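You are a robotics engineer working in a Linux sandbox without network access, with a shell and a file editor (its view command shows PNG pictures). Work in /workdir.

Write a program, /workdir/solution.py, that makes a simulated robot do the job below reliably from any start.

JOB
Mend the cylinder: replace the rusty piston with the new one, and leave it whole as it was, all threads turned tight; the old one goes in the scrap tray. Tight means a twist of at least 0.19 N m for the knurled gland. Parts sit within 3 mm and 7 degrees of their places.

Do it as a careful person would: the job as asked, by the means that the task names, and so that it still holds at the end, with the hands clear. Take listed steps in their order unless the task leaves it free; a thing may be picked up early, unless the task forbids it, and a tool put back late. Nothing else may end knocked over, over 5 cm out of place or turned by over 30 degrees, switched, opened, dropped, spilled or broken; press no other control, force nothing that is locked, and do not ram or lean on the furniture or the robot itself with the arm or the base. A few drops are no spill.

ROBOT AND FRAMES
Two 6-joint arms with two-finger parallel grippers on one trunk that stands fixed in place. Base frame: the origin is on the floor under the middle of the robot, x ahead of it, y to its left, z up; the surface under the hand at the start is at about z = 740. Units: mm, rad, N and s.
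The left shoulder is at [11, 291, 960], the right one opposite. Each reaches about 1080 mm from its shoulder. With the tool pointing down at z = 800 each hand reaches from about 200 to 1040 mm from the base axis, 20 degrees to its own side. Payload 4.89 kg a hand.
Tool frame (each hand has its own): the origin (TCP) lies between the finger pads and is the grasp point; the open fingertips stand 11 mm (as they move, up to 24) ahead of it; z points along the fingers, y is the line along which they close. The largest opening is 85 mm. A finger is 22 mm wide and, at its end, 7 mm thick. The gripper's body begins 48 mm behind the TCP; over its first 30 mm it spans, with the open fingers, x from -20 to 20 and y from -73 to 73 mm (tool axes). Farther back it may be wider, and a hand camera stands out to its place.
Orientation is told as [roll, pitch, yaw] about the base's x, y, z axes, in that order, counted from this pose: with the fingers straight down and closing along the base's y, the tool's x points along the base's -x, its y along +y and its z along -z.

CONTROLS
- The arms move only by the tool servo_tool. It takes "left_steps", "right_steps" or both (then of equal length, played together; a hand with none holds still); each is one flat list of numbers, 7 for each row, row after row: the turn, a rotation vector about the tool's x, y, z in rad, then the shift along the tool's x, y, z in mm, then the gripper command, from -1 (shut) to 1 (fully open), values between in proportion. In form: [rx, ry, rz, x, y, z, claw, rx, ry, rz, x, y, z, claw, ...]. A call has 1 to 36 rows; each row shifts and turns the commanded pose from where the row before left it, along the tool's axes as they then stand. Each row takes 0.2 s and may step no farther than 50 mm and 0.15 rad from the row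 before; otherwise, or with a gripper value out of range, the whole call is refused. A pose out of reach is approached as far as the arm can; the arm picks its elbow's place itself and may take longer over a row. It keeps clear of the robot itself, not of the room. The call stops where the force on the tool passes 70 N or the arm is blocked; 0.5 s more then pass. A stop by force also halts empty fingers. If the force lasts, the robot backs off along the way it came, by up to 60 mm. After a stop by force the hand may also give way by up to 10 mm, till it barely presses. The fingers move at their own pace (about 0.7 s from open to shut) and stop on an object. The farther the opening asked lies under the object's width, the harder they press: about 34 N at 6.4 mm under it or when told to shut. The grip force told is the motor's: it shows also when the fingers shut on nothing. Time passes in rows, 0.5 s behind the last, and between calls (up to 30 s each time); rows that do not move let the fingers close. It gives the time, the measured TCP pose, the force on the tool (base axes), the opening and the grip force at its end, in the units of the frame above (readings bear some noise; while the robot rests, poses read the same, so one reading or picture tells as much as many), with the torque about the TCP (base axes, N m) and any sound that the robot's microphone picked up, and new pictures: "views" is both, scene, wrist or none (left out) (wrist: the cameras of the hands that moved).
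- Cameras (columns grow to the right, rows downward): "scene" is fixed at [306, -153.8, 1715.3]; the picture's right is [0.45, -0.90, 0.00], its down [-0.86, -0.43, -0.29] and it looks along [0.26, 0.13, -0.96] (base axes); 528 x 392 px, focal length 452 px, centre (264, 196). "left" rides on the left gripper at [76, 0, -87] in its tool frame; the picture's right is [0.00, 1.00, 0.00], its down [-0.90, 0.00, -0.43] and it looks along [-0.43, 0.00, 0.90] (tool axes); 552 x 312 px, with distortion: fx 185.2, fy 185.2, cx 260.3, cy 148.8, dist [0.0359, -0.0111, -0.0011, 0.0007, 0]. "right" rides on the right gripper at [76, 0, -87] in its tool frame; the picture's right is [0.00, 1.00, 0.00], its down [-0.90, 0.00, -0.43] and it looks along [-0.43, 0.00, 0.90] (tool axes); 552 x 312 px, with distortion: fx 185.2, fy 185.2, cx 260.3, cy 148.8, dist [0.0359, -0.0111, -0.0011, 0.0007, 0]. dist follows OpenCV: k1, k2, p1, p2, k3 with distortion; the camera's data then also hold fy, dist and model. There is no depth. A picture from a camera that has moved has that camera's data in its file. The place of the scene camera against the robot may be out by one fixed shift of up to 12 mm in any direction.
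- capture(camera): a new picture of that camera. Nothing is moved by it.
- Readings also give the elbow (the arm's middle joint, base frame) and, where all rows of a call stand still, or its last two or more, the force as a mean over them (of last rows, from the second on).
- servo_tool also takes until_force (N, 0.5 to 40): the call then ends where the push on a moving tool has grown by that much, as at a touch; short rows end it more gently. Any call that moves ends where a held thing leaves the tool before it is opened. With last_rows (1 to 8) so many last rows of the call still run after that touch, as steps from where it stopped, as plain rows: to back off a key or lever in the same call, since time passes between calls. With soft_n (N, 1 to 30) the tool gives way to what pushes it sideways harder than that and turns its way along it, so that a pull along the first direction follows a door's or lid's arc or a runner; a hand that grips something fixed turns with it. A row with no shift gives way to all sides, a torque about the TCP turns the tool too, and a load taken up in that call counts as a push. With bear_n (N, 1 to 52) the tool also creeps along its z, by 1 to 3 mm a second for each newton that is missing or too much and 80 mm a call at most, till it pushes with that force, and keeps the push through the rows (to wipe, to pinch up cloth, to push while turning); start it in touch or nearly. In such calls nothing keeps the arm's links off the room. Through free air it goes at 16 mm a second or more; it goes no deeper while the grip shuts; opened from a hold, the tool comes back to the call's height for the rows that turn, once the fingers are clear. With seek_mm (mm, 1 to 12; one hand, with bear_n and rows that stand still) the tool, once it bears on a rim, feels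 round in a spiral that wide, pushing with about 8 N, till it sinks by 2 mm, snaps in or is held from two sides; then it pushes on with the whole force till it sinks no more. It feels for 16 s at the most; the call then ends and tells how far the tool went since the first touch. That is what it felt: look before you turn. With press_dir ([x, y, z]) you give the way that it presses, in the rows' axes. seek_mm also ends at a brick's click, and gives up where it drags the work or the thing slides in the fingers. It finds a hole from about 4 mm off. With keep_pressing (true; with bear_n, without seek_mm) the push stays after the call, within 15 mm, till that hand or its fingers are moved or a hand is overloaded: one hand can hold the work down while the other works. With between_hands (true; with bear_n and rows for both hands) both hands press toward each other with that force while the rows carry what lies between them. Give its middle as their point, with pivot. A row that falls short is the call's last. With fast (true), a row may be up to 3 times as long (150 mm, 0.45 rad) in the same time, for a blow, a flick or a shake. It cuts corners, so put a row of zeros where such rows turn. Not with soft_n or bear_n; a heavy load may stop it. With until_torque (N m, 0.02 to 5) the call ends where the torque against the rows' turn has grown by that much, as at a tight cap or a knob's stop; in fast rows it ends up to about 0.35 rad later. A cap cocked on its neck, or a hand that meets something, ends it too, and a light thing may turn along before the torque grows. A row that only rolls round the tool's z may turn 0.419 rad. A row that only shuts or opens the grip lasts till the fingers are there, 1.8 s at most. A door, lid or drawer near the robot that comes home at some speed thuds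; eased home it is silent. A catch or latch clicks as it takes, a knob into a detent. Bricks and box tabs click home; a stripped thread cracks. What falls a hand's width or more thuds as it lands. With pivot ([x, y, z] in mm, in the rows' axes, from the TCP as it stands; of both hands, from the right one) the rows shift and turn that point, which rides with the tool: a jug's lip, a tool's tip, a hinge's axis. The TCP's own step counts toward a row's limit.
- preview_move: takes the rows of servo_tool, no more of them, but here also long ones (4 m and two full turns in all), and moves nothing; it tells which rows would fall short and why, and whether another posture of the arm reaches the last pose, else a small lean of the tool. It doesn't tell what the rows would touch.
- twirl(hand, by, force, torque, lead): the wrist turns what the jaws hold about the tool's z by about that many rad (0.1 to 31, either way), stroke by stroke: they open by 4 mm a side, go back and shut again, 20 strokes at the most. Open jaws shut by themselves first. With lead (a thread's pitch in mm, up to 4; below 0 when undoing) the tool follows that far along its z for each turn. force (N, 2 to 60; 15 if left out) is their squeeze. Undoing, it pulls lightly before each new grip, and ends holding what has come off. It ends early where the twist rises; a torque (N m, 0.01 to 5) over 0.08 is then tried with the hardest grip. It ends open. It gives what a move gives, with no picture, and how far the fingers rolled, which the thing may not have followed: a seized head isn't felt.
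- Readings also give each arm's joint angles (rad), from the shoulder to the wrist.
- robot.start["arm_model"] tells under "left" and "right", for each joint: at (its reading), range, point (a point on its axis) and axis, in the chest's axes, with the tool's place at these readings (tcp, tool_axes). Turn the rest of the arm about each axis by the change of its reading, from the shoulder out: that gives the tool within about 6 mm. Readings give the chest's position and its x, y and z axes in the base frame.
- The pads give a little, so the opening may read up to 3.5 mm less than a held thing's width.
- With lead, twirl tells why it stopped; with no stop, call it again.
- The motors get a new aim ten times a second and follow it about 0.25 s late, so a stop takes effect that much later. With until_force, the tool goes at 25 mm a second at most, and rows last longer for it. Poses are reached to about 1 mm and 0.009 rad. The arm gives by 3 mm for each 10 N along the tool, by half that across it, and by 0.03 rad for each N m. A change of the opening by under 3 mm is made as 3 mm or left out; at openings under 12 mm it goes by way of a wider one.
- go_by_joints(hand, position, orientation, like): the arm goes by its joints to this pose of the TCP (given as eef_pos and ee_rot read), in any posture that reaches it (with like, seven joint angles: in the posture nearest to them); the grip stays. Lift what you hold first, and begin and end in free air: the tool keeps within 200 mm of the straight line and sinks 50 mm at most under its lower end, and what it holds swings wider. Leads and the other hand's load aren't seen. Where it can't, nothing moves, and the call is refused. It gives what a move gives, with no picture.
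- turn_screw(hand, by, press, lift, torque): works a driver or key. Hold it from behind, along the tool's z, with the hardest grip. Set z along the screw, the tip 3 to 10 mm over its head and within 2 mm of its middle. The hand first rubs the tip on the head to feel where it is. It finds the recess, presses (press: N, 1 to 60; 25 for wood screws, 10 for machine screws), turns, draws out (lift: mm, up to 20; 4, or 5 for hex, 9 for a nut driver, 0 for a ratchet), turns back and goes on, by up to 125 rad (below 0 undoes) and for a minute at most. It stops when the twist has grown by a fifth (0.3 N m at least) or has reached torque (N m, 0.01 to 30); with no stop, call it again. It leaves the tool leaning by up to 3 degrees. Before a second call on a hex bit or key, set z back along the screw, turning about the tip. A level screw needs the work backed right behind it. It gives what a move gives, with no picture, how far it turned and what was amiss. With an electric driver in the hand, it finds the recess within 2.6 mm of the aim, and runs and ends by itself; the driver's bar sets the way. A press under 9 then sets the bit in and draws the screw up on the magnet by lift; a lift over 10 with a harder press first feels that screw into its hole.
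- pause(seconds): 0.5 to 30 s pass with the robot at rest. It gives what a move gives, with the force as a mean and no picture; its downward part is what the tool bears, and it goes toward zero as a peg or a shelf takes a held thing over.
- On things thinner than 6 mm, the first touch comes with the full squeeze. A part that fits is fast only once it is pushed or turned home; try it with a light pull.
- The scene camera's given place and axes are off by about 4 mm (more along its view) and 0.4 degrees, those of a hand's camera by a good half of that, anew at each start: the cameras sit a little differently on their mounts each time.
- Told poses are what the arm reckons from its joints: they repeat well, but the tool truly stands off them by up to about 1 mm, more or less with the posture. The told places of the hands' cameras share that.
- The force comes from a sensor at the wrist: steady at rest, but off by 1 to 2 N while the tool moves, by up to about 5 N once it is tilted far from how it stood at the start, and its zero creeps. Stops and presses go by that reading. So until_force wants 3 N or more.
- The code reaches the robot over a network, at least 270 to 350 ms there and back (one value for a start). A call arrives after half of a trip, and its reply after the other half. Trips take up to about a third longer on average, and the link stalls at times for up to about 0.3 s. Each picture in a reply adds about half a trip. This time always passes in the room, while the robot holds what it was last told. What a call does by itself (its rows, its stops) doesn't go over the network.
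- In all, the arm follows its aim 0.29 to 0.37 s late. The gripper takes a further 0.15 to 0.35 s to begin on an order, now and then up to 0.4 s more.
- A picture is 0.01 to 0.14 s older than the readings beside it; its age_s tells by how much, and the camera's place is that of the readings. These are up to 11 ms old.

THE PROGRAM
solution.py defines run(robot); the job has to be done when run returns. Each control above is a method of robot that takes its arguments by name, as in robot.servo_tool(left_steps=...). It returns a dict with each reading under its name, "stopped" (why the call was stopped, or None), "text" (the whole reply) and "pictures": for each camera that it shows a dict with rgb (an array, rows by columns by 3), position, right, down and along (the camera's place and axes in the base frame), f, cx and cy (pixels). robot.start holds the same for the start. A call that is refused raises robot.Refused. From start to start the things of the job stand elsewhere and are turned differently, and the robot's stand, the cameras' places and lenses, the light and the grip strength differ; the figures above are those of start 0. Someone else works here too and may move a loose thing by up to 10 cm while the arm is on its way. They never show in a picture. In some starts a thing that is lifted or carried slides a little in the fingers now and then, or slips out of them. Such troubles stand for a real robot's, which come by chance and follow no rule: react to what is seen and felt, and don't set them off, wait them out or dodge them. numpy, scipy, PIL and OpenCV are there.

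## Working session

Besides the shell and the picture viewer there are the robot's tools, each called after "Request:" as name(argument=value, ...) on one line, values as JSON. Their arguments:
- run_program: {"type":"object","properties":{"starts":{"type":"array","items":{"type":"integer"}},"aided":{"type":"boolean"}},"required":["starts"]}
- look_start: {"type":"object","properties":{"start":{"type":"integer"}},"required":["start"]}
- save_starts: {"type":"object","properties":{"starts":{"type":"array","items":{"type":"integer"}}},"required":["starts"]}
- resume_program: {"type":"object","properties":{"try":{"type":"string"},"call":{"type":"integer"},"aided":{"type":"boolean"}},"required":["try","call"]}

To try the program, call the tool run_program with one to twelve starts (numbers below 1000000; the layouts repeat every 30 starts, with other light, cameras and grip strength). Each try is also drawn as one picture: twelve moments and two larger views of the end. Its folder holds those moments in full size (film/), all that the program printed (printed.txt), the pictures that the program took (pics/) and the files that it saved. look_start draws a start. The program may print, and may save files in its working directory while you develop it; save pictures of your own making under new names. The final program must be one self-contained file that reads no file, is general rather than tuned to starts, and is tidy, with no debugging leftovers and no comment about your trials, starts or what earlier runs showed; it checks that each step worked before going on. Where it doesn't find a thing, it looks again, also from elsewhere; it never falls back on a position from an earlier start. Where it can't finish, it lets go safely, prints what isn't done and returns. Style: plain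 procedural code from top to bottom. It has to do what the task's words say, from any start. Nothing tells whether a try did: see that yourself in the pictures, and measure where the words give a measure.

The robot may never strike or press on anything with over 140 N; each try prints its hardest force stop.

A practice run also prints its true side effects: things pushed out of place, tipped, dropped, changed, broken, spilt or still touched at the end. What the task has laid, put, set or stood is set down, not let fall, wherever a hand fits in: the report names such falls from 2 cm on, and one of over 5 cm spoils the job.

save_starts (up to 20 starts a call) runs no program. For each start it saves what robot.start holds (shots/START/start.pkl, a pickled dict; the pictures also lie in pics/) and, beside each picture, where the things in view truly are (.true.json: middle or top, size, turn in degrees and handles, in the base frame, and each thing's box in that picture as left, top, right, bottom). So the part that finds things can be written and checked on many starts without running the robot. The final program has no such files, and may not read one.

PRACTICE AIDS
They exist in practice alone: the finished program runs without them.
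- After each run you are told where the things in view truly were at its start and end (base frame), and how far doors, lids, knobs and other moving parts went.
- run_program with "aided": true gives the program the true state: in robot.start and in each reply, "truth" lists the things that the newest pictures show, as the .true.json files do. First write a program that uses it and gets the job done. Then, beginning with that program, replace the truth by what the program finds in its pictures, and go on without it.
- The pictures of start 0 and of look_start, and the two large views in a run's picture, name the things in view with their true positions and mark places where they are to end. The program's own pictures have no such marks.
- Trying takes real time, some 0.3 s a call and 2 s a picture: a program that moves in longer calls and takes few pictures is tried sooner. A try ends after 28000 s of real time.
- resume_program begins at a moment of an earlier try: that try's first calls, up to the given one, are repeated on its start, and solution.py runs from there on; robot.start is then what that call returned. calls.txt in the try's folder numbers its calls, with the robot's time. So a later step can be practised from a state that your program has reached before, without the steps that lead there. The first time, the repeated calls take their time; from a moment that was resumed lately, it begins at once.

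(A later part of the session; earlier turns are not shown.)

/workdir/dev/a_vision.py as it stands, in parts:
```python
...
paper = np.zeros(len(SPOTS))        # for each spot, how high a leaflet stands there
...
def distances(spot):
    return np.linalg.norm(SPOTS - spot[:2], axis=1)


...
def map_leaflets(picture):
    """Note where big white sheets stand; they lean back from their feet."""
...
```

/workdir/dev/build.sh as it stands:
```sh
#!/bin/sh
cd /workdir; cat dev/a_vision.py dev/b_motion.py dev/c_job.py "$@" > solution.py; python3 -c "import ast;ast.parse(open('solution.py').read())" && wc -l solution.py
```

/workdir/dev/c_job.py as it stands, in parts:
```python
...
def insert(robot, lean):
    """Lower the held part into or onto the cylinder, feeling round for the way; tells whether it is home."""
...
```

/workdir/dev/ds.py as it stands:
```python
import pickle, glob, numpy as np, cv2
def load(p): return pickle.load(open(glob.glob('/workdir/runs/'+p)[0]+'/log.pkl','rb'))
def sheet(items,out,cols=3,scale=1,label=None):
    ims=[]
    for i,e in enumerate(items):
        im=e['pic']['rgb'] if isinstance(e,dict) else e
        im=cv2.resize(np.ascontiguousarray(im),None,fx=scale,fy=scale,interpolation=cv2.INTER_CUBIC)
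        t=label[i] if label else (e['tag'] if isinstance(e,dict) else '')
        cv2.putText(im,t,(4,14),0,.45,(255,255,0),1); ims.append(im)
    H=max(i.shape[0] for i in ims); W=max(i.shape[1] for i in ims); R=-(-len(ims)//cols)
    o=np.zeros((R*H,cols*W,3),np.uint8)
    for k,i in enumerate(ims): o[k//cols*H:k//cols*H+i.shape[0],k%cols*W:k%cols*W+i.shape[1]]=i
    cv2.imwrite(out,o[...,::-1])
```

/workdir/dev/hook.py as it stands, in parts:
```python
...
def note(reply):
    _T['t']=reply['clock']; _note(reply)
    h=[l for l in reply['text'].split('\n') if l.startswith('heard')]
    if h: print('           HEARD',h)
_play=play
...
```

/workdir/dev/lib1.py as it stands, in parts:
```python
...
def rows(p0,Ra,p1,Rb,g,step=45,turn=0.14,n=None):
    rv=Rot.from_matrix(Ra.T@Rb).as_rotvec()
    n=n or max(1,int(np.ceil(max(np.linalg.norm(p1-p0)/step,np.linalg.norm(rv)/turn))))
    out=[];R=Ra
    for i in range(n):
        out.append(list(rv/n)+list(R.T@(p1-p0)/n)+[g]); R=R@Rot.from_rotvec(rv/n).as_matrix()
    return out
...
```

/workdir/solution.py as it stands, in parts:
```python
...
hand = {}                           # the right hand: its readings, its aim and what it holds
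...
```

```bash
cd /workdir && grep -v "bear_n\|until_force" runs/021_start11/log.txt | cut -c1-150 | sed 's/  */ /g'
```

```text
 0.0 #0 survey
 5.5 #0 look_round ['barrel', 'new piston', 'tray'] 
 -> ['[463.1 -80.7] yaw 123 tilt 0 err [ 0.1 -0.7] true -58.0/0', '[555.7 28.3] yaw 0 tilt 0 err [-2.3 0.3] true -104.0/0', '[562.5 238
 7.8 #2 set_aside guard
 7.8 #2 free_spot
 -> [ 520. -195.]
 18.8 #4 take guard
 18.8 #4 locate barrel
 -> pic 2 [462.5 -80.8] yaw 121 tilt 0 err [-0.5 -0.8] true -58.0/0 | 0.49 0.40
 SIGN guard 0.66
 SIGN guard 0.59
 -> hold [ 0.5 0. 27.3] yaw 0.00 op 18.8
 36.9 #11 set_down [520.0, -195.0]
 HEARD ['heard: thud']
 DROP at [ 521.2 -195.2 100.9] op 0.0 barrel [462.5 -80.8]
The guard slipped out of the fingers.
 48.5 #16 set_aside guard
 48.5 #16 free_spot
 -> [ 520. -195.]
 52.6 #19 take guard
 52.6 #19 locate guard
 52.6 #19 look_round ['guard'] 0
 -> ['[ 645.9 -199. ] yaw 0 tilt 0 err [ 1.9 -1. ] true -141.0/180', '0.65 0.59 0.50']
 -> pic 6 [ 643.8 -198.2] yaw 0 tilt 180 err [-0.2 -0.2] true -141.0/180 | 0.63 0.38 0.56 0.41 0.71 0.67
 62.8 #25 stand_up guard
 62.8 #25 free_stretch guard
 -> (array([ 560., -230.]), np.float64(1.0964803432795096))
 69.4 #28 lay_out guard [560.0, -230.0] 1.10 0
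 grip [643.85, -198.23, 769.05] 0.00 0 19
 83.9 #31 set_down [560.0, -230.0] 0.00 0
 104.4 #37 locate guard
 -> pic 9 [ 559.7 -230. ] yaw 0 tilt 180 err [-0.3 -1. ] true -141.0/180 | 0.58 0.36 0.52 0.40 0.71 0.66
 111.9 #41 tip_up guard 1.10
 142.1 #50 locate guard
 -> pic 11 [ 553.2 -239.8] yaw 64 tilt 90 err [-0.8 -1.4] true 154.0/90 | 0.64 0.65 0.73 0.72 0.46 0.47
 152.2 #54 tip_up guard 1.12
 181.6 #63 locate guard
 -> pic 13 [ 557.9 -231.9] yaw 0 tilt 0 err [-0.1 -0.9] true 70.0/0 | 0.78 0.67 0.57 0.47 0.56 0.48
 191.8 #67 locate guard
 -> pic 15 [ 558. -231.6] yaw 0 tilt 0 err [ 0. -0.6] true 70.0/0 | 0.78 0.68 0.57 0.47 0.57 0.49
 -> hold [-0.2 0. 27.3] yaw 0.00 op 18.8
 216.7 #74 set_down [520.0, -195.0]
 HEARD ['heard: thud']
 DROP at [ 520.3 -195.7 105.6] op 0.0 barrel [462.5 -80.8]
The guard slipped out of the fingers.
 229.1 #79 set_aside guard
 229.1 #79 free_spot
 -> [590. -70.]
 233.3 #82 take guard
 233.3 #82 locate guard
 233.3 #82 look_round ['guard'] 0
 -> ['[ 525.5 -196.5] yaw 0 tilt 0 err [-0.5 -0.5] true 75.0/0', '0.85 0.68 0.51']
 -> pic 19 [ 525.8 -197.3] yaw 0 tilt 0 err [-0.2 -1.3] true 75.0/0 | 0.78 0.69 0.58 0.47 0.56 0.48
 -> hold [ 0.6 0. 27.3] yaw 0.00 op 18.3
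 257.7 #91 set_down [590.0, -70.0]
 279.1 #97 unscrew
 279.1 #97 locate barrel
 -> pic 21 [462.5 -81.1] yaw 122 tilt 0 err [-0.5 -1.1] true -58.0/0 | 0.49 0.42
 SIGN gland 0.57
 SIGN gland 0.50
 385.3 #139 set_aside gland
 385.3 #139 free_spot
 -> [ 520. -195.]
 389.8 #142 take gland
 389.8 #142 locate barrel
 -> pic 24 [462.6 -82.1] yaw 122 tilt 0 err [-0.4 -1.1] true -58.0/0 | 0.49 0.41
 SIGN gland 0.58
 SIGN gland 0.51
 -> hold [-0.2 -0. 29. ] yaw 0.00 op 55.7
 409.6 #149 set_down [520.0, -195.0]
 429.2 #155 set_aside rusty piston
 429.2 #155 free_spot
 -> [455. 45.]
 433.5 #158 take rusty piston
 433.5 #158 locate barrel
 -> pic 27 [461.4 -83.7] yaw 122 tilt 0 err [ 0.4 -0.7] true -58.0/0 | 0.52 0.48
 SIGN rusty piston 0.63
 SIGN rusty piston 0.62
 -> hold [ 0.1 -0. 95.6] yaw 0.00 op 11.6
 452.4 #165 set_down [455.0, 45.0]
 471.2 #171 install new piston
 471.2 #171 locate barrel
 -> pic 29 [461.4 -83.6] yaw 122 tilt 0 err [ 0.4 -0.6] true -58.0/0 | 0.54 0.48
 478.8 #175 take new piston 0.00
 478.8 #175 locate new piston
 -> pic 31 [557.3 27.7] yaw 0 tilt 0 err [-0.7 -0.3] true -104.0/0 | 0.49 0.56 0.32 0.31
 -> hold [ 0.2 -0. 95.3] yaw 0.00 op 11.9
 501.3 #182 insert 0.00
 506.5 #184 is_below barrel
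 -> True 0.56
 -> True
 524.9 #192 locate barrel
 -> pic 34 [461.4 -83.7] yaw 122 tilt 0 err [-0.6 -0.7] true -58.0/0 | 0.50 0.43
 SIGN new piston 0.73
 SIGN new piston 0.70
 532.4 #196 install sleeve 0.52
 532.4 #196 locate barrel
 -> pic 36 [461.5 -83.8] yaw 122 tilt 0 err [-0.5 -0.8] true -58.0/0 | 0.49 0.44
 543.3 #200 take sleeve 0.52
 543.3 #200 locate rusty piston
 -> pic 38 [454.9 44. ] yaw 0 tilt 0 err [-0.1 -1. ] true -35.0/0 | 0.52 0.51 0.30 0.30
 SIGN sleeve 1.36
 SIGN sleeve 0.98
 -> hold [11. -0. 28.5] yaw 0.00 op 28.1
 569.0 #207 insert 0.52
 574.4 #209 is_below barrel
 -> True 0.43
 -> True
 586.8 #216 locate barrel
 -> pic 41 [461.3 -83.8] yaw 122 tilt 0 err [-0.7 -0.8] true -58.0/0 | 0.49 0.43
 SIGN sleeve 1.02
 SIGN sleeve 0.48
 595.2 #220 refit_gland
 595.2 #220 install gland
 595.2 #220 locate barrel
 -> pic 43 [461.4 -83.4] yaw 122 tilt 0 err [-0.6 -0.4] true -58.0/0 | 0.50 0.44
 605.9 #224 take gland 0.00
 605.9 #224 locate gland
 -> pic 45 [ 519.7 -195.3] yaw 0 tilt 0 err [-0.3 -0.3] true 97.0/0 | 0.65 0.54 0.28 0.28 0.33 0.46
 -> hold [-0.1 0. 28.4] yaw 0.00 op 55.7
 631.5 #231 insert 0.00
 637.1 #233 is_below barrel
 -> True 0.52
 -> True
 653.9 #241 locate barrel
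 -> pic 48 [461.8 -84.2] yaw 122 tilt 0 err [-0.2 -1.2] true -58.0/0 | 0.48 0.40
 SIGN gland 0.55
 SIGN gland 0.43
 661.4 #245 screw_tight
 661.4 #245 locate barrel
 -> pic 50 [462. -84.4] yaw 122 tilt 0 err [-0. -1.4] true -58.0/0 | 0.48 0.40
 SIGN gland 0.53
 SIGN gland 0.43
 774.0 #291 install guard
 774.0 #291 locate barrel
 -> pic 52 [462.1 -84.8] yaw 122 tilt 0 err [ 0.1 -0.8] true -58.0/0 | 0.45 0.38
 784.8 #295 take guard 0.00
 784.8 #295 locate guard
 -> pic 54 [590.8 -70.3] yaw 0 tilt 0 err [-0.2 -0.3] true 46.0/0 | 0.80 0.69 0.58 0.47 0.55 0.46
 -> hold [-0.4 0. 27.3] yaw -0.50 op 18.3
 810.0 #302 insert 0.00
 815.5 #304 is_below barrel
 -> True 0.51
 -> True
 829.0 #311 locate barrel
 -> pic 57 [461.7 -84.5] yaw 122 tilt 0 err [-0.3 -0.5] true -58.0/0 | 0.50 0.40
 SIGN guard 0.69
 SIGN guard 0.63
 836.6 #315 scrap rusty piston
 836.6 #315 locate tray
 -> pic 59 [562. 237.] yaw 90 tilt 0 err [ 0. -1.] true -91.0/0 | 0.75 0.73
 847.3 #319 take rusty piston 0.52
 847.3 #319 locate rusty piston
 -> pic 61 [455. 43.7] yaw 0 tilt 0 err [ 0. -1.3] true -35.0/0 | 0.59 0.61 0.32 0.32
 -> hold [43.3 -0. 85.1] yaw 0.00 op 11.6
 875.7 #328 is_below tray
 -> True 0.49
 875.7 #329 set_down [562.0, 237.03] 0.92 0.52
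 888.8 #334 locate rusty piston
 -> pic 64 [561.9 236.9] yaw 0 tilt 0 err [-0.1 -0.1] true 17.0/0 | 0.51 0.35 0.28 0.18
The cylinder is mended and the rusty piston is in the scrap tray.
END 905.6
```

```bash
cd /workdir && cp solution.py dev/sol_021.py && cat > dev/x4.py <<'EOF'


# ---- dev: forced drops
import os
_rng=np.random.default_rng(); _S={'left':4,'due':None,'held':None}
_P={'guard':.3,'gland':.45,'sleeve':.6,'rusty piston':.45,'new piston':.6}
def sabotage(robot,rows,o):
    if hand['held']!=_S['held']:
        _S['held']=hand['held']; _S['due']=None
        if hand['held'] and _S['left'] and 'lay_out' not in _T['tag'] and 'tip_up' not in _T['tag'] and _rng.random()<_P[hand['held']]*(.4 if _S.get('last')==hand['held'] else 1): _S['due']=_rng.uniform(.6,8)
    if _S['due'] is None: return rows
    for k,row in enumerate(rows):
        _S['due']-=max(.2,np.linalg.norm(row[3:])/25 if 'until_force' in o else 0)
        if _S['due']<0:
            if k and _play(robot,rows[:k],**o): _S['due']=None; _S['held']=None; return [np.zeros(6)]
            _S.update(due=None,left=_S['left']-1,last=hand['held'],held=None)
            tail=[np.r_[r,(hand['width']+14)/42.5-1] for r in (list(rows[k:k+3]) if not o else [])+[np.zeros(6)]*3]
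            _T['calls']+=1; note(robot.servo_tool(right_steps=np.ravel(tail).tolist(),views='none')); print('           FORCED')
            raise Dropped
    return rows
EOF
dev/build.sh dev/hook.py dev/x4.py
```

```text
1007 solution.py
```

Request:
run_program(starts=[13,23,27,28,29,24], aided=true)

```text
start 13: the program ran to its end; ended at 1030 s after 398 calls; force stops 0; side effects: cyl old rod was dropped, not set down; picture: runs/022_start13/film.png
truly, at the start (base frame, mm): cylinder barrel middle [553.0, 57.0, 784.0], turned -120.0 degrees; new piston middle [636.0, -166.0, 803.0], turned -62.0 degrees; thread guard middle [553.0, 57.0, 881.0], turned -120.0 degrees; knurled gland middle [553.0, 57.0, 832.0], turned -120.0 degrees; rusty piston middle [553.0, 57.0, 825.0], turned -120.0 degrees; scrap tray top [701.0, 143.0, 744.0], turned 175.0 degrees; thick lobed hub middle [631.0, -395.0, 756.0], turned -90.0 degrees; scrap tray middle [701.0, 143.0, 755.0], turned -5.0 degrees; thin lobed hub middle [760.0, -395.0, 756.0], turned -55.0 degrees
truly, at the end (base frame, mm): cylinder barrel middle [553.0, 58.0, 784.0], turned -118.0 degrees; new piston middle [553.0, 57.0, 825.0], turned 41.0 degrees; thread guard middle [553.0, 58.0, 881.0], turned -120.0 degrees; knurled gland middle [553.0, 58.0, 832.0], turned -20.0 degrees; rusty piston middle [683.0, 124.0, 807.0], turned -55.0 degrees; scrap tray top [701.0, 143.0, 744.0], turned 175.0 degrees; brown box inner wall middle [475.0, 698.0, 741.0], turned to 0.0 degrees (shut 90.0, open 0.0); brown box wall top middle [475.0, 725.0, 741.0], turned to -0.0 degrees (shut 90.0, open 0.0); brown box front wall middle [475.0, 753.0, 741.0], turned to -0.0 degrees (shut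 90.0, open 0.0)
truly, parts that move: brown box inner wall turns from 90 (shut) to 0 (open) degrees: 0 at the start, 0 to 0 on the way, 0 at the end; brown box wall top turns from 90 (shut) to 0 (open) degrees: -0 at the start, -0 to -0 on the way, -0 at the end; brown box front wall turns from 90 (shut) to 0 (open) degrees: -0 at the start, -0 to -0 on the way, -0 at the end

start 23: the program ran to its end; ended at 876 s after 344 calls; force stops 0; side effects: none; picture: runs/022_start23/film.png
truly, at the start (base frame, mm): cylinder barrel middle [616.0, -138.0, 784.0], turned -81.0 degrees; new piston middle [361.0, -178.0, 803.0], turned 135.0 degrees; thread guard middle [616.0, -138.0, 881.0], turned -81.0 degrees; knurled gland middle [616.0, -138.0, 832.0], turned -81.0 degrees; rusty piston middle [616.0, -138.0, 825.0], turned -81.0 degrees; scrap tray top [494.0, 63.0, 744.0], turned 87.0 degrees; thin lobed hub middle [660.0, -545.0, 756.0], turned -55.0 degrees; leaflet middle [819.0, -240.0, 873.0], turned -78.0 degrees; thick lobed hub middle [531.0, -545.0, 756.0], turned -90.0 degrees; scrap tray middle [494.0, 63.0, 755.0], turned -93.0 degrees; flex disc middle [695.0, -675.0, 746.0], turned -90.0 degrees; leaflet middle [879.0, -730.0, 873.0], turned -90.0 degrees
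truly, at the end (base frame, mm): cylinder barrel middle [616.0, -146.0, 784.0], turned -81.0 degrees; new piston middle [616.0, -146.0, 825.0], turned 134.0 degrees; thread guard middle [616.0, -146.0, 881.0], turned -81.0 degrees; knurled gland middle [616.0, -146.0, 832.0], turned 107.0 degrees; rusty piston middle [495.0, 62.0, 807.0], turned 21.0 degrees; scrap tray top [494.0, 63.0, 744.0], turned 87.0 degrees; brown box inner wall middle [375.0, 548.0, 741.0], turned to 0.0 degrees (shut 90.0, open 0.0); brown box right front ear middle [481.0, 601.0, 741.0], turned to -0.0 degrees (shut 90.0, open 0.0); brown box wall top middle [375.0, 575.0, 741.0], turned to -0.0 degrees (shut 90.0, open 0.0); brown box front wall middle [375.0, 603.0, 741.0], turned to -0.0 degrees (shut 90.0, open 0.0); scrap tray middle [494.0, 63.0, 755.0], turned -93.0 degrees; collar middle [564.0, 615.0, 748.0], turned -90.0 degrees; brown box right side middle [481.0, 713.0, 741.0], turned to 0.0 degrees (shut 90.0, open 0.0); coupling spider middle [564.0, 695.0, 748.0], turned -90.0 degrees; brown box middle [375.0, 713.0, 741.0], turned 0.0 degrees
truly, parts that move: brown box inner wall turns from 90 (shut) to 0 (open) degrees: 0 at the start, 0 to 0 on the way, 0 at the end; brown box right front ear turns from 90 (shut) to 0 (open) degrees: -0 at the start, -0 to -0 on the way, -0 at the end; brown box wall top turns from 90 (shut) to 0 (open) degrees: -0 at the start, -0 to -0 on the way, -0 at the end; brown box front wall turns from 90 (shut) to 0 (open) degrees: -0 at the start, -0 to -0 on the way, -0 at the end; brown box right side turns from 90 (shut) to 0 (open) degrees: 0 at the start, 0 to 0 on the way, 0 at the end; brown box left front ear turns from 90 (shut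) to 0 (open) degrees: -0 at the start, -0 to -0 on the way, -0 at the end

start 27: the program ran to its end; ended at 1137 s after 453 calls; force stops 0; side effects: none; picture: runs/022_start27/film.png
truly, at the start (base frame, mm): cylinder barrel middle [580.0, -66.0, 784.0], turned -74.0 degrees; new piston middle [655.0, -179.0, 803.0], turned 151.0 degrees; thread guard middle [580.0, -66.0, 881.0], turned -74.0 degrees; knurled gland middle [580.0, -66.0, 832.0], turned -74.0 degrees; rusty piston middle [580.0, -66.0, 825.0], turned -74.0 degrees; scrap tray top [608.0, 132.0, 744.0], turned 101.0 degrees; scrap tray middle [608.0, 132.0, 755.0], turned -79.0 degrees; leaflet middle [854.0, 83.0, 873.0], turned -96.0 degrees; thick lobed hub middle [531.0, -445.0, 756.0], turned -90.0 degrees; thin lobed hub middle [661.0, -444.0, 756.0], turned -55.0 degrees; flex disc middle [695.0, -575.0, 746.0], turned -90.0 degrees
truly, at the end (base frame, mm): cylinder barrel middle [580.0, -68.0, 784.0], turned -74.0 degrees; new piston middle [580.0, -68.0, 825.0], turned 151.0 degrees; thread guard middle [580.0, -69.0, 881.0], turned 90.0 degrees; knurled gland middle [580.0, -68.0, 832.0], turned 81.0 degrees; rusty piston middle [610.0, 132.0, 807.0], turned 34.0 degrees; scrap tray top [608.0, 132.0, 744.0], turned 101.0 degrees; brown box inner wall middle [375.0, 648.0, 741.0], turned to 0.0 degrees (shut 90.0, open 0.0); brown box wall top middle [375.0, 675.0, 741.0], turned to -0.0 degrees (shut 90.0, open 0.0); brown box right front ear middle [480.0, 701.0, 741.0], turned to -0.0 degrees (shut 90.0, open 0.0); brown box front wall middle [375.0, 703.0, 741.0], turned to -0.0 degrees (shut 90.0, open 0.0); collar middle [564.0, 715.0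, 748.0], turned -90.0 degrees; scrap tray middle [608.0, 132.0, 755.0], turned -79.0 degrees
truly, parts that move: brown box right front ear turns from 90 (shut) to 0 (open) degrees: -0 at the start, -0 to -0 on the way, -0 at the end; brown box inner wall turns from 90 (shut) to 0 (open) degrees: 0 at the start, 0 to 0 on the way, 0 at the end; brown box wall top turns from 90 (shut) to 0 (open) degrees: -0 at the start, -0 to -0 on the way, -0 at the end; brown box front wall turns from 90 (shut) to 0 (open) degrees: -0 at the start, -0 to -0 on the way, -0 at the end

start 28: the program ran to its end; ended at 1004 s after 376 calls; force stops 0; side effects: none; picture: runs/022_start28/film.png
truly, at the start (base frame, mm): cylinder barrel middle [584.0, -29.0, 784.0], turned -60.0 degrees; new piston middle [578.0, -126.0, 803.0], turned -37.0 degrees; thread guard middle [584.0, -29.0, 881.0], turned -60.0 degrees; knurled gland middle [584.0, -29.0, 832.0], turned -60.0 degrees; rusty piston middle [584.0, -29.0, 825.0], turned -60.0 degrees; scrap tray top [605.0, 198.0, 744.0], turned 79.0 degrees; scrap tray middle [605.0, 198.0, 755.0], turned -101.0 degrees; leaflet middle [828.0, -13.0, 873.0], turned -90.0 degrees
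truly, at the end (base frame, mm): cylinder barrel middle [583.0, -30.0, 784.0], turned -65.0 degrees; new piston middle [584.0, -30.0, 825.0], turned -42.0 degrees; thread guard middle [584.0, -30.0, 881.0], turned -45.0 degrees; knurled gland middle [583.0, -30.0, 832.0], turned 69.0 degrees; rusty piston middle [606.0, 197.0, 807.0], turned -11.0 degrees; scrap tray top [605.0, 198.0, 744.0], turned 79.0 degrees; brown box inner wall middle [375.0, 648.0, 741.0], turned to 0.0 degrees (shut 90.0, open 0.0); brown box wall top middle [375.0, 675.0, 741.0], turned to -0.0 degrees (shut 90.0, open 0.0); brown box right front ear middle [481.0, 701.0, 741.0], turned to -0.0 degrees (shut 90.0, open 0.0); brown box front wall middle [375.0, 703.0, 741.0], turned to -0.0 degrees (shut 90.0, open 0.0); collar middle [564.0, 715.0, 748.0], turned -90.0 degrees
truly, parts that move: brown box inner wall turns from 90 (shut) to 0 (open) degrees: 0 at the start, 0 to 0 on the way, 0 at the end; brown box wall top turns from 90 (shut) to 0 (open) degrees: -0 at the start, -0 to -0 on the way, -0 at the end; brown box right front ear turns from 90 (shut) to 0 (open) degrees: -0 at the start, -0 to -0 on the way, -0 at the end; brown box front wall turns from 90 (shut) to 0 (open) degrees: -0 at the start, -0 to -0 on the way, -0 at the end

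start 29: the program ran to its end; ended at 857 s after 348 calls; force stops 0; side effects: none; picture: runs/022_start29/film.png
truly, at the start (base frame, mm): cylinder barrel middle [580.0, -44.0, 784.0], turned -14.0 degrees; new piston middle [573.0, -152.0, 803.0], turned -105.0 degrees; thread guard middle [580.0, -44.0, 881.0], turned -14.0 degrees; knurled gland middle [580.0, -44.0, 832.0], turned -14.0 degrees; rusty piston middle [580.0, -44.0, 825.0], turned -14.0 degrees; scrap tray top [682.0, 121.0, 744.0], turned 119.0 degrees; scrap tray middle [682.0, 121.0, 755.0], turned -61.0 degrees
truly, at the end (base frame, mm): cylinder barrel middle [579.0, -43.0, 784.0], turned -15.0 degrees; new piston middle [579.0, -43.0, 825.0], turned -105.0 degrees; thread guard middle [579.0, -42.0, 881.0], turned -14.0 degrees; knurled gland middle [579.0, -43.0, 832.0], turned 125.0 degrees; rusty piston middle [682.0, 121.0, 807.0], turned 32.0 degrees; scrap tray top [682.0, 121.0, 744.0], turned 119.0 degrees; brown box inner wall middle [475.0, 648.0, 741.0], turned to 0.0 degrees (shut 90.0, open 0.0); brown box wall top middle [475.0, 675.0, 741.0], turned to -0.0 degrees (shut 90.0, open 0.0); brown box front wall middle [475.0, 703.0, 741.0], turned to -0.0 degrees (shut 90.0, open 0.0); brown box left front ear middle [369.0, 701.0, 741.0], turned to -0.0 degrees (shut 90.0, open 0.0); brown box right front ear middle [581.0, 701.0, 741.0], turned to -0.0 degrees (shut 90.0, open 0.0)
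truly, parts that move: brown box inner wall turns from 90 (shut) to 0 (open) degrees: 0 at the start, 0 to 0 on the way, 0 at the end; brown box wall top turns from 90 (shut) to 0 (open) degrees: -0 at the start, -0 to -0 on the way, -0 at the end; brown box front wall turns from 90 (shut) to 0 (open) degrees: -0 at the start, -0 to -0 on the way, -0 at the end; brown box left front ear turns from 90 (shut) to 0 (open) degrees: -0 at the start, -0 to -0 on the way, -0 at the end; brown box right front ear turns from 90 (shut) to 0 (open) degrees: -0 at the start, -0 to -0 on the way, -0 at the end

start 24: the program ran to its end; ended at 696 s after 279 calls; force stops 0; side effects: none; picture: runs/022_start24/film.png
truly, at the start (base frame, mm): cylinder barrel middle [626.0, -235.0, 784.0], turned -78.0 degrees; new piston middle [678.0, -52.0, 803.0], turned 15.0 degrees; thread guard middle [626.0, -235.0, 881.0], turned -78.0 degrees; knurled gland middle [626.0, -235.0, 832.0], turned -78.0 degrees; rusty piston middle [626.0, -235.0, 825.0], turned -78.0 degrees; scrap tray top [599.0, 45.0, 744.0], turned 92.0 degrees; scrap tray middle [599.0, 45.0, 755.0], turned -88.0 degrees; thick lobed hub middle [581.0, -495.0, 756.0], turned -90.0 degrees; thin lobed hub middle [711.0, -494.0, 756.0], turned -55.0 degrees; leaflet middle [891.0, 6.0, 873.0], turned -98.0 degrees; flex disc middle [745.0, -625.0, 746.0], turned -90.0 degrees; spacer bush middle [555.0, -765.0, 748.0], turned -90.0 degrees; spacer bush middle [610.0, -765.0, 748.0], turned -90.0 degrees; flange screw middle [688.0, -757.0, 763.0], turned -90.0 degrees; flange screw middle [736.0, -757.0, 763.0], turned -90.0 degrees; spacer bush middle [555.0, -815.0, 748.0], turned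 -90.0 degrees
truly, at the end (base frame, mm): cylinder barrel middle [625.0, -237.0, 784.0], turned -80.0 degrees; new piston middle [625.0, -237.0, 825.0], turned 13.0 degrees; thread guard middle [625.0, -237.0, 881.0], turned -77.0 degrees; knurled gland middle [625.0, -237.0, 832.0], turned 54.0 degrees; rusty piston middle [599.0, 45.0, 807.0], turned -37.0 degrees; scrap tray top [599.0, 45.0, 744.0], turned 92.0 degrees; brown box inner wall middle [425.0, 598.0, 741.0], turned to 0.0 degrees (shut 90.0, open 0.0); brown box wall top middle [425.0, 625.0, 741.0], turned to -0.0 degrees (shut 90.0, open 0.0); brown box front wall middle [425.0, 653.0, 741.0], turned to -0.0 degrees (shut 90.0, open 0.0); brown box right front ear middle [530.0, 651.0, 741.0], turned to -0.0 degrees (shut 90.0, open 0.0); scrap tray middle [599.0, 45.0, 755.0], turned -88.0 degrees; collar middle [614.0, 665.0, 748.0], turned -90.0 degrees
truly, parts that move: brown box inner wall turns from 90 (shut) to 0 (open) degrees: 0 at the start, 0 to 0 on the way, 0 at the end; brown box right front ear turns from 90 (shut) to 0 (open) degrees: -0 at the start, -0 to -0 on the way, -0 at the end; brown box wall top turns from 90 (shut) to 0 (open) degrees: -0 at the start, -0 to -0 on the way, -0 at the end; brown box front wall turns from 90 (shut) to 0 (open) degrees: -0 at the start, -0 to -0 on the way, -0 at the end; brown box left front ear turns from 90 (shut) to 0 (open) degrees: -0 at the start, -0 to -0 on the way, -0 at the end
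```

```bash
cd /workdir && cat > dev/sum.sh <<'EOF'
#!/bin/sh
# summary of a batch
for d in /workdir/runs/$1_start*; do echo "== $(basename $d) $(tail -1 $d/log.txt)"; grep "FORCED\|DROP\|slipped\|Not done\|Error\|Trouble\|MISSED\|-> False\|stand_up\|lay_out\|tip_up\|grip \|look_round \[\"\?'[a-z ]*'\]\|tilt [1-9]" $d/log.txt | cut -c1-140 | sed 's/  */ /g; s/ out of the fingers//'; grep "bear_n': 13" $d/log.txt | tail -1 | sed 's/  */ /g'; done
EOF
dev/sum.sh 022
```

```text
== 022_start13 END 1029.7
 FORCED
 DROP at [574.5 2.3 149.6] op 26.0 barrel [553. 57.2]
The new piston slipped.
 302.1 #116 look_round ['new piston'] 0
 -> ['[609.3 -84.6] yaw 292 tilt 97 err [ 1.8 -2.6] true 47.0/97', '0.28 0.46']
 -> pic 21 [606.6 -81.8] yaw 294 tilt 97 err [0.7 0.9] true 47.0/97 | 0.17 0.24 0.39 0.47
 325.8 #123 stand_up new piston
 332.6 #126 lay_out new piston [475.0, -160.0] -0.17 0
 grip [610.74, -91.39, 771.01] -1.16 0 39
 FORCED
 DROP at [ 475.1 -160. 87.3] op 52.7 barrel [552.9 57.2]
The new piston slipped.
 369.6 #139 look_round ['new piston'] 0
 -> ['[ 471.3 -158.2] yaw 350 tilt 97 err [4.9 1.1] true 101.0/97', '0.29 0.56']
 -> pic 27 [ 467.4 -158.9] yaw 349 tilt 97 err [ 0.9 -0.3] true 101.0/97 | 0.20 0.22 0.56 0.51
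 392.6 #146 stand_up new piston
 399.4 #149 lay_out new piston [510.0, -255.0] -0.02 0
 grip [477.67, -160.76, 771.01] -0.18 0 39
 -> pic 30 [ 499.5 -262.9] yaw 2 tilt 97 err [1. 0.] true 101.0/97 | 0.21 0.21 0.58 0.53
 440.3 #162 tip_up new piston 0.03
 FORCED
 DROP at [510.2 -61. 130.7] op 42.5 barrel [552.8 56.8]
The sleeve slipped.
 662.9 #244 look_round ['gland'] 1
 FORCED
 DROP at [701.4 141.9 213. ] op 26.0 barrel [553.1 57.6]
The rusty piston slipped.
 947.6 #358 look_round ['rusty piston'] 0
Trouble: a place is out of the arm's reach.
 961.5 #364 look_round ['rusty piston'] 0
Trouble: a place is out of the arm's reach.
 976.6 #371 look_round ['rusty piston'] 0
Trouble: a place is out of the arm's reach.
 990.5 #377 look_round ['rusty piston'] 0
Trouble: a place is out of the arm's reach.
1004.3 #383 look_round ['rusty piston'] 0
Trouble: a place is out of the arm's reach.
1018.2 #389 look_round ['rusty piston'] 0
Trouble: a place is out of the arm's reach.
Not done: put the rusty piston in the tray
 . {'bear_n': 13} p [553.5 57.4 840. ] foot 100.0 yaw 2.13 push 12.4 twist 0.36 op 55.5
== 022_start23 END 875.5
 FORCED
 DROP at [494.8 -75. 121.7] op 26.0 barrel [ 614.7 -143.4]
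The rusty piston slipped.
 242.2 #94 look_round ['rusty piston'] 0
 FORCED
 DROP at [ 615.6 -142.9 154.4] op 70.4 barrel [ 614.6 -143.7]
The gland slipped.
 DROP at [ 502. -152.1 99.9] op 0.0 barrel [ 615.3 -148.4]
The rusty piston slipped.
 744.3 #292 look_round ['rusty piston'] 0
 FORCED
 DROP at [494.7 61.6 4.3] op 26.0 barrel [ 615.3 -148.4]
The rusty piston slipped.
 804.7 #315 look_round ['rusty piston'] 0
 -> ['[492.8 55.5] yaw 81 tilt 97 err [ 7.5 54.3] true -27.0/0', '0.42 0.34 0.63 0.66']
 . {'bear_n': 13} p [ 616. -147. 846.1] foot 106.1 yaw 1.87 push 11.8 twist 0.33 op 56.1
== 022_start24 END 695.6
 FORCED
 DROP at [ 625.2 -235.9 143.3] op 42.0 barrel [ 625. -236.]
The sleeve slipped.
 MISSED [581.09, -119.59, 768.0] 0.00 0.00 56
 404.2 #157 look_round ['gland'] 1
 . {'bear_n': 13} p [ 625.1 -236. 845.8] foot 105.8 yaw 1.66 push 13.3 twist 0.33 op 55.3
== 022_start27 END 1136.7
 FORCED
 DROP at [555.3 -56.8 171.9] op 42.0 barrel [579.8 -67.7]
The sleeve slipped.
 338.9 #136 look_round ['sleeve'] 0
 -> ['[ 420.6 -359.5] yaw 162 tilt 90 err [ 2.1 -3.4] true 75.0/90', '0.81 0.87']
 -> pic 26 [ 400.5 -350.6] yaw 343 tilt 90 err [ 1.1 -0.4] true 75.0/90 | 0.62 0.55 0.66 0.68
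 -> pic 30 [ 420. -356.4] yaw 163 tilt 90 err [ 1.5 -0.5] true 75.0/90 | 0.62 0.55 0.65 0.68
 372.9 #151 stand_up sleeve
 379.1 #154 lay_out sleeve [525.0, -345.0] 0.53 0
 grip [410.0, -353.31, 767.99] -0.30 0 28
 -> pic 33 [ 529.3 -334.8] yaw 238 tilt 90 err [ 0. -0.3] true -36.0/90 | 0.61 0.54 0.71 0.68
 420.1 #167 lay_out sleeve [525.0, -345.0] 0.53 0
 grip [523.76, -343.68, 767.99] -2.13 0 28
 -> pic 35 [ 517.1 -352.2] yaw 31 tilt 90 err [-0.4 -0. ] true 120.0/90 | 0.61 0.56 0.71 0.69
 467.8 #180 tip_up sleeve 0.54
 750.3 #294 look_round ['guard'] 1
 FORCED
 DROP at [ 437.7 -147.7 101.3] op 32.9 barrel [580. -68.7]
The guard slipped.
 791.9 #312 look_round ['guard'] 0
 -> ['[ 424.4 -235.8] yaw 0 tilt 180 err [ 1.4 -3.8] true 19.0/180', '0.74 0.72 0.75']
 -> pic 63 [ 423.3 -231.9] yaw 0 tilt 180 err [0.3 0.1] true 19.0/180 | 0.59 0.41 0.55 0.45 0.74 0.70
 805.7 #319 stand_up guard
 811.9 #322 lay_out guard [500.0, -185.0] -0.24 0
 grip [423.34, -231.9, 769.05] 0.00 0 19
 -> pic 66 [ 500.4 -185.8] yaw 0 tilt 180 err [0.4 0.2] true 18.0/180 | 0.58 0.40 0.53 0.42 0.72 0.67
 852.1 #335 tip_up guard -0.24
 -> pic 68 [ 492.9 -177.2] yaw 344 tilt 90 err [ 0.9 -0.4] true 76.0/90 | 0.56 0.55 0.71 0.71 0.39 0.40
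 889.5 #348 tip_up guard -0.28
 FORCED
 DROP at [580.6 -68.7 163.8] op 33.1 barrel [580.3 -68.9]
The guard slipped.
 FORCED
 DROP at [610.4 131.5 5.5] op 25.9 barrel [580.1 -69.4]
The rusty piston slipped.
1071.7 #425 look_round ['rusty piston'] 0
 . {'bear_n': 13} p [579.8 -68.9 842.6] foot 102.6 yaw 1.87 push 11.2 twist 0.36 op 55.9
== 022_start28 END 1003.0
 FORCED
 DROP at [475. -65.1 92. ] op 32.8 barrel [584.3 -29.4]
The guard slipped.
 52.5 #20 look_round ['guard'] 0
 -> pic 6 [475. -43.5] yaw 90 tilt 90 err [ 1. -0.] true 0.0/90 | 0.69 0.70 0.74 0.74 0.49 0.52
 63.0 #26 stand_up guard
 69.6 #29 lay_out guard [410.0, 25.0] 1.64 0
 grip [474.97, -33.01, 765.51] -0.00 0 21.00
 -> pic 9 [411. 35.3] yaw 275 tilt 90 err [ 1. -0.1] true 4.0/90 | 0.69 0.69 0.74 0.74 0.48 0.52
 112.0 #42 tip_up guard 1.66
 -> pic 11 [411.8 26. ] yaw 0 tilt 180 err [ 0.8 -0. ] true 80.0/180 | 0.54 0.36 0.52 0.41 0.72 0.64
 153.0 #55 tip_up guard 1.64
 -> pic 13 [412.1 15.4] yaw 93 tilt 90 err [ 0.6 -1.1] true 3.0/90 | 0.67 0.68 0.74 0.74 0.48 0.51
 192.9 #68 tip_up guard 1.62
 FORCED
 DROP at [583.7 -30.2 140.8] op 41.5 barrel [583. -29.6]
The sleeve slipped.
 DROP at [474.4 -70.3 73.1] op 27.2 barrel [583.1 -29.7]
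The gland slipped.
 646.9 #235 look_round ['gland'] 0
 FORCED
 DROP at [475.4 -68.1 97.8] op 70.5 barrel [583.1 -29.8]
The gland slipped.
 693.4 #253 look_round ['gland'] 0
 . {'bear_n': 13} p [583.6 -29. 846.4] foot 106.4 yaw 1.86 push 12.7 twist 0.45 op 55.5
== 022_start29 END 856.3
 FORCED
 DROP at [ 685.5 -129.2 94.2] op 26.0 barrel [578.9 -43.4]
The rusty piston slipped.
 234.5 #93 look_round ['rusty piston'] 0
 FORCED
 DROP at [719.7 -35. 1.7] op 26.0 barrel [578.9 -43.4]
The rusty piston slipped.
 283.9 #112 look_round ['rusty piston'] 0
 -> ['[702.3 -37.5] yaw 1 tilt 97 err [45.8 -1.4] true -9.0/0', '0.51 0.53']
 FORCED
 DROP at [600.1 -61.3 172.5] op 42.5 barrel [578.6 -43.5]
The sleeve slipped.
 438.1 #172 look_round ['sleeve'] 0
 -> ['[682. 14.8] yaw 297 tilt 90 err [-5.5 -2.1] true -26.0/0', '0.56 0.60']
 FORCED
 DROP at [579.4 -43.1 129.5] op 70.4 barrel [578.4 -43.3]
The gland slipped.
 . {'bear_n': 13} p [579. -42.2 844.7] foot 104.7 yaw 1.98 push 12.1 twist 0.35 op 54.8
```

```bash
cd /workdir && f(){ grep -v "bear_n\|until_force" runs/$1/log.txt | grep -A$4 -B$3 "$2" | cut -c1-170 | sed 's/  */ /g'; echo; }; f 022_start13 "662.9" 3 3; f 022_start24 "MISSED" 3 5; f 022_start27 "750.3" 3 3;  f 022_start13 "947.6" 14 6 | head -24; f 022_start28 "op 27.2" 4 1; grep -n "" runs/022_start28/calls.txt | sed -n 228,234p | cut -c1-200
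```

```text
 -> pic 50 [552.7 57.2] yaw 63 tilt 0 err [-0.3 0.2] true -117.0/0 | 0.51 0.48
 652.5 #240 take gland 0.00
 652.5 #240 locate gland
 662.9 #244 look_round ['gland'] 1
 -> ['[600.2 -41.9] yaw 0 tilt 0 err [-0.8 1.1] true 33.0/0', '0.26 0.33 0.04 0.61 0.53 0.51']
 -> pic 55 [600.8 -43.3] yaw 0 tilt 0 err [-0.2 -0.3] true 33.0/0 | 0.62 0.55 0.31 0.26 0.31 0.48
 -> hold [-0.5 -0. 28.2] yaw 1.00 op 56.1

 366.7 #144 take gland 0.00
 366.7 #144 locate gland
 -> pic 28 [ 581.1 -119.6] yaw 0 tilt 0 err [ 0.1 -0.6] true 55.0/0 | 0.67 0.54 0.28 0.28 0.35 0.49
 MISSED [581.09, -119.59, 768.0] 0.00 0.00 56
 396.9 #153 locate gland
 404.2 #157 look_round ['gland'] 1
 -> ['[ 644.6 -117.3] yaw 0 tilt 0 err [-2.4 0.7] true 53.0/0', '0.00 0.00 0.00 0.63 0.51 0.47']
 -> pic 33 [ 647.2 -118.8] yaw 0 tilt 0 err [ 0.2 -0.8] true 53.0/0 | 0.68 0.49 0.29 0.28 0.39 0.42
 -> hold [ 0.9 0. 28.6] yaw 0.00 op 55.6

 -> pic 53 [580. -68.7] yaw 105 tilt 0 err [ 0. -0.7] true -74.0/0 | 0.51 0.39
 740.3 #290 take guard 0.00
 740.3 #290 locate guard
 750.3 #294 look_round ['guard'] 1
 -> ['[ 440.9 -150.6] yaw 0 tilt 0 err [ 2.9 -4.6] true -50.0/0', '0.00 0.00 0.00 0.77 0.56 0.54']
 -> pic 58 [ 438.1 -147.1] yaw 0 tilt 0 err [ 0.1 -1.1] true -50.0/0 | 0.77 0.67 0.57 0.47 0.57 0.48
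 -> hold [ 1.7 0. 27. ] yaw 0.00 op 18.8

 893.7 #338 scrap rusty piston
 893.7 #338 locate tray
 -> pic 69 [700.9 142.5] yaw -5 tilt 0 err [-0.1 -0.5] true -5.0/0 | 0.68 0.71
 904.1 #342 take rusty piston 0.52
 904.1 #342 locate rusty piston
 -> pic 71 [510. -61.1] yaw 0 tilt 0 err [-0. -0.1] true -74.0/0 | 0.62 0.65 0.33 0.33
 -> hold [42.7 -0. 85.2] yaw -0.00 op 12.1
 HEARD ['heard: thud']
 FORCED
 DROP at [701.4 141.9 213. ] op 26.0 barrel [553.1 57.6]
The rusty piston slipped out of the fingers.
 938.4 #354 scrap rusty piston
 938.4 #354 locate tray
 -> pic 73 [701.1 142.3] yaw -5 tilt 0 err [ 0.1 -0.7] true -5.0/0 | 0.64 0.70
 947.6 #358 take rusty piston 0.52
 947.6 #358 locate rusty piston
 947.6 #358 look_round ['rusty piston'] 0
Trouble: a place is out of the arm's reach.
 951.7 #360 scrap rusty piston
 951.7 #360 locate tray
 -> pic 75 [701. 142.1] yaw -5 tilt 0 err [ 0. -0.9] true -5.0/0 | 0.64 0.70
 961.5 #364 take rusty piston 0.52
 961.5 #364 locate rusty piston

 606.9 #221 locate gland
 -> pic 43 [475.4 -69.8] yaw 0 tilt 0 err [0.4 0.2] true 71.0/0 | 0.66 0.54 0.29 0.26 0.30 0.48
 -> hold [ 0.9 0. 28.1] yaw 0.00 op 56.0
 632.7 #228 insert 0.00
 DROP at [474.4 -70.3 73.1] op 27.2 barrel [583.1 -29.7]
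The gland slipped out of the fingers.

228:228 630.1 s servo_tool
229:229 632.7 s servo_tool
230:230 634.7 s servo_tool
231:231 636.9 s servo_tool
232:232 639.3 s servo_tool
233:233 643.0 s servo_tool
234:234 643.4 s capture
```

```bash
cd /workdir && cat > dev/p9.py <<'EOF'
import sys; sys.path.insert(0,'dev')
from p3 import *
import json
for s in range(30):
    st=pickle.load(open('shots/%d/start.pkl'%s,'rb')); A.paper[:]=0
    for c in ('left','right'): A.map_leaflets(st['pictures'][c])
    T={}
    for f in glob.glob('shots/%d/pics/*.true.json'%s):
        j=json.load(open(f)); j=j if isinstance(j,list) else j.get('things',j)
        for t in j:
            if 'centre' in t: T.setdefault(t['name'],t) if t['name']!='leaflet' or t['centre'][1]>-500 else 0
    o='%2d'%s
    for n in ('cylinder barrel','new piston','scrap tray'):
        if n in T:
            c=np.array(T[n]['centre'][:2]); d=A.distances(c)
            o+=' | %s %s r%.0f paper50 %3.0f gap %3.0f'%(n[-6:],c.round(),np.linalg.norm(c-A.SHOULDER),A.paper[d<50].max(),d[A.paper>0].min(initial=999))
    print(o, T.get('leaflet',{}).get('centre'),T.get('leaflet',{}).get('yaw'))
print(T.get('leaflet'))
EOF
python3 dev/p9.py
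```

```text
 0 | barrel [ 669. -129.] r675 paper50   0 gap  91 | piston [ 502. -129.] r529 paper50   0 gap 258 | p tray [585. 172.] r791 paper50   0 gap 185 [856.0, 15.0, 873.0] -92.0
 1 | barrel [ 618. -188.] r604 paper50   0 gap 172 | piston [572. -80.] r615 paper50   0 gap 202 | p tray [505. 193.] r757 paper50   0 gap 233 [847.0, 68.0, 873.0] -82.0
 2 | barrel [503. -33.] r588 paper50   0 gap 337 | piston [ 770. -114.] r773 paper50   0 gap  70 | p tray [691. 148.] r849 paper50   0 gap 144 None None
 3 | barrel [625. -78.] r660 paper50   0 gap 160 | piston [ 504. -118.] r537 paper50   0 gap 282 | p tray [588. 114.] r751 paper50   0 gap 197 [877.0, -104.0, 873.0] -90.0
 4 | barrel [570. -69.] r619 paper50   0 gap 158 | piston [ 468. -164.] r482 paper50   0 gap 252 | p tray [584. 211.] r820 paper50   0 gap 171 [827.0, -1.0, 873.0] -97.0
 5 | barrel [ 553. -176.] r550 paper50   0 gap 260 | piston [572. -30.] r644 paper50   0 gap 223 | p tray [644.  81.] r769 paper50   0 gap 141 None None
 6 | barrel [ 609. -180.] r599 paper50   0 gap 205 | piston [501. -71.] r562 paper50   0 gap 304 | p tray [665. 176.] r849 paper50   0 gap 160 None None
 7 | barrel [ 614. -163.] r611 paper50   0 gap 162 | piston [ 522. -146.] r537 paper50   0 gap 253 | p tray [477.  65.] r640 paper50   0 gap 273 None None
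 8 | barrel [462.  99.] r656 paper50   0 gap 313 | piston [ 553. -107.] r584 paper50   0 gap 222 | p tray [636.  94.] r772 paper50   0 gap 139 [864.0, 7.0, 873.0] -92.0
 9 | barrel [ 418. -210.] r415 paper50   0 gap 267 | piston [ 584. -210.] r565 paper50   0 gap 108 | p tray [511. -29.] r597 paper50   0 gap 179 [790.0, 34.0, 873.0] -97.0
10 | barrel [596. -78.] r636 paper50   0 gap 157 | piston [ 602. -189.] r589 paper50   0 gap 165 | p tray [545.  79.] r696 paper50   0 gap 198 [853.0, -157.0, 873.0] -82.0
11 | barrel [463. -80.] r527 paper50   0 gap 250 | piston [558.  28.] r670 paper50   0 gap 171 | p tray [562. 238.] r828 paper50   0 gap 193 None None
12 | barrel [630.  -9.] r703 paper50   0 gap 120 | piston [ 485. -163.] r497 paper50   0 gap 266 | p tray [539. 143.] r739 paper50   0 gap 216 [844.0, 63.0, 873.0] -91.0
13 | barrel [553.  57.] r686 paper50   0 gap 322 | piston [ 636. -166.] r630 paper50   0 gap 326 | p tray [701. 143.] r853 paper50   0 gap 172 None None
14 | barrel [ 695. -225.] r664 paper50   0 gap 197 | piston [ 540. -213.] r523 paper50   0 gap 337 | p tray [595. -58.] r646 paper50   0 gap 270 None None
15 | barrel [658. -19.] r720 paper50   0 gap 160 | piston [672.  90.] r797 paper50   0 gap 160 | p tray [658. 235.] r887 paper50   0 gap 197 [910.0, -53.0, 873.0] -94.0
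16 | barrel [ 603. -113.] r624 paper50   0 gap 162 | piston [477. -13.] r583 paper50   0 gap 274 | p tray [490. 130.] r698 paper50   0 gap 241 [834.0, 75.0, 873.0] -83.0
17 | barrel [451.  17.] r586 paper50   0 gap 309 | piston [570. -48.] r631 paper50   0 gap 190 | p tray [590. 168.] r792 paper50   0 gap 165 None None
18 | barrel [ 588. -116.] r609 paper50   0 gap 214 | piston [ 567. -325.] r516 paper50   0 gap 250 | p tray [635.  55.] r746 paper50   0 gap 155 None None
19 | barrel [659. -34.] r713 paper50   0 gap 103 | piston [ 548. -137.] r564 paper50   0 gap 212 | p tray [569. 149.] r763 paper50   0 gap 192 [850.0, -7.0, 873.0] -91.0
20 | barrel [574. 104.] r734 paper50   0 gap 229 | piston [535. -20.] r621 paper50   0 gap 265 | p tray [680. -58.] r718 paper50   0 gap 120 None None
21 | barrel [569.  53.] r695 paper50   0 gap 238 | piston [523. -67.] r582 paper50   0 gap 303 | p tray [539. 191.] r776 paper50   0 gap 245 [886.0, 135.0, 873.0] -80.0
22 | barrel [542. -91.] r584 paper50   0 gap 238 | piston [514.  13.] r627 paper50   0 gap 266 | p tray [507. 198.] r763 paper50   0 gap 278 [872.0, 49.0, 873.0] -91.0
23 | barrel [ 616. -138.] r623 paper50   0 gap  82 | piston [ 361. -178.] r386 paper50   0 gap 340 | p tray [494.  63.] r649 paper50   0 gap 219 [819.0, -240.0, 873.0] -78.0
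24 | barrel [ 626. -235.] r595 paper50   0 gap 163 | piston [678. -52.] r719 paper50   0 gap 111 | p tray [599.  45.] r712 paper50   0 gap 202 [891.0, 6.0, 873.0] -98.0
25 | barrel [693. -83.] r717 paper50   0 gap 112 | piston [524. -99.] r564 paper50   0 gap 255 | p tray [626. 105.] r772 paper50   0 gap 302 [862.0, -161.0, 873.0] -91.0
26 | barrel [710. -41.] r752 paper50   0 gap 113 | piston [611.  -7.] r689 paper50   0 gap 214 | p tray [650. 307.] r936 paper50   0 gap 216 None None
27 | barrel [580. -66.] r629 paper50   0 gap 165 | piston [ 655. -179.] r642 paper50   0 gap 105 | p tray [608. 132.] r778 paper50   0 gap 157 [854.0, 83.0, 873.0] -96.0
28 | barrel [584. -29.] r654 paper50   0 gap 156 | piston [ 578. -126.] r596 paper50   0 gap 162 | p tray [605. 198.] r824 paper50   0 gap 140 [828.0, -13.0, 873.0] -90.0
29 | barrel [580. -44.] r642 paper50   0 gap 250 | piston [ 573. -152.] r579 paper50   0 gap 252 | p tray [682. 121.] r824 paper50   0 gap 163 None None
None
```

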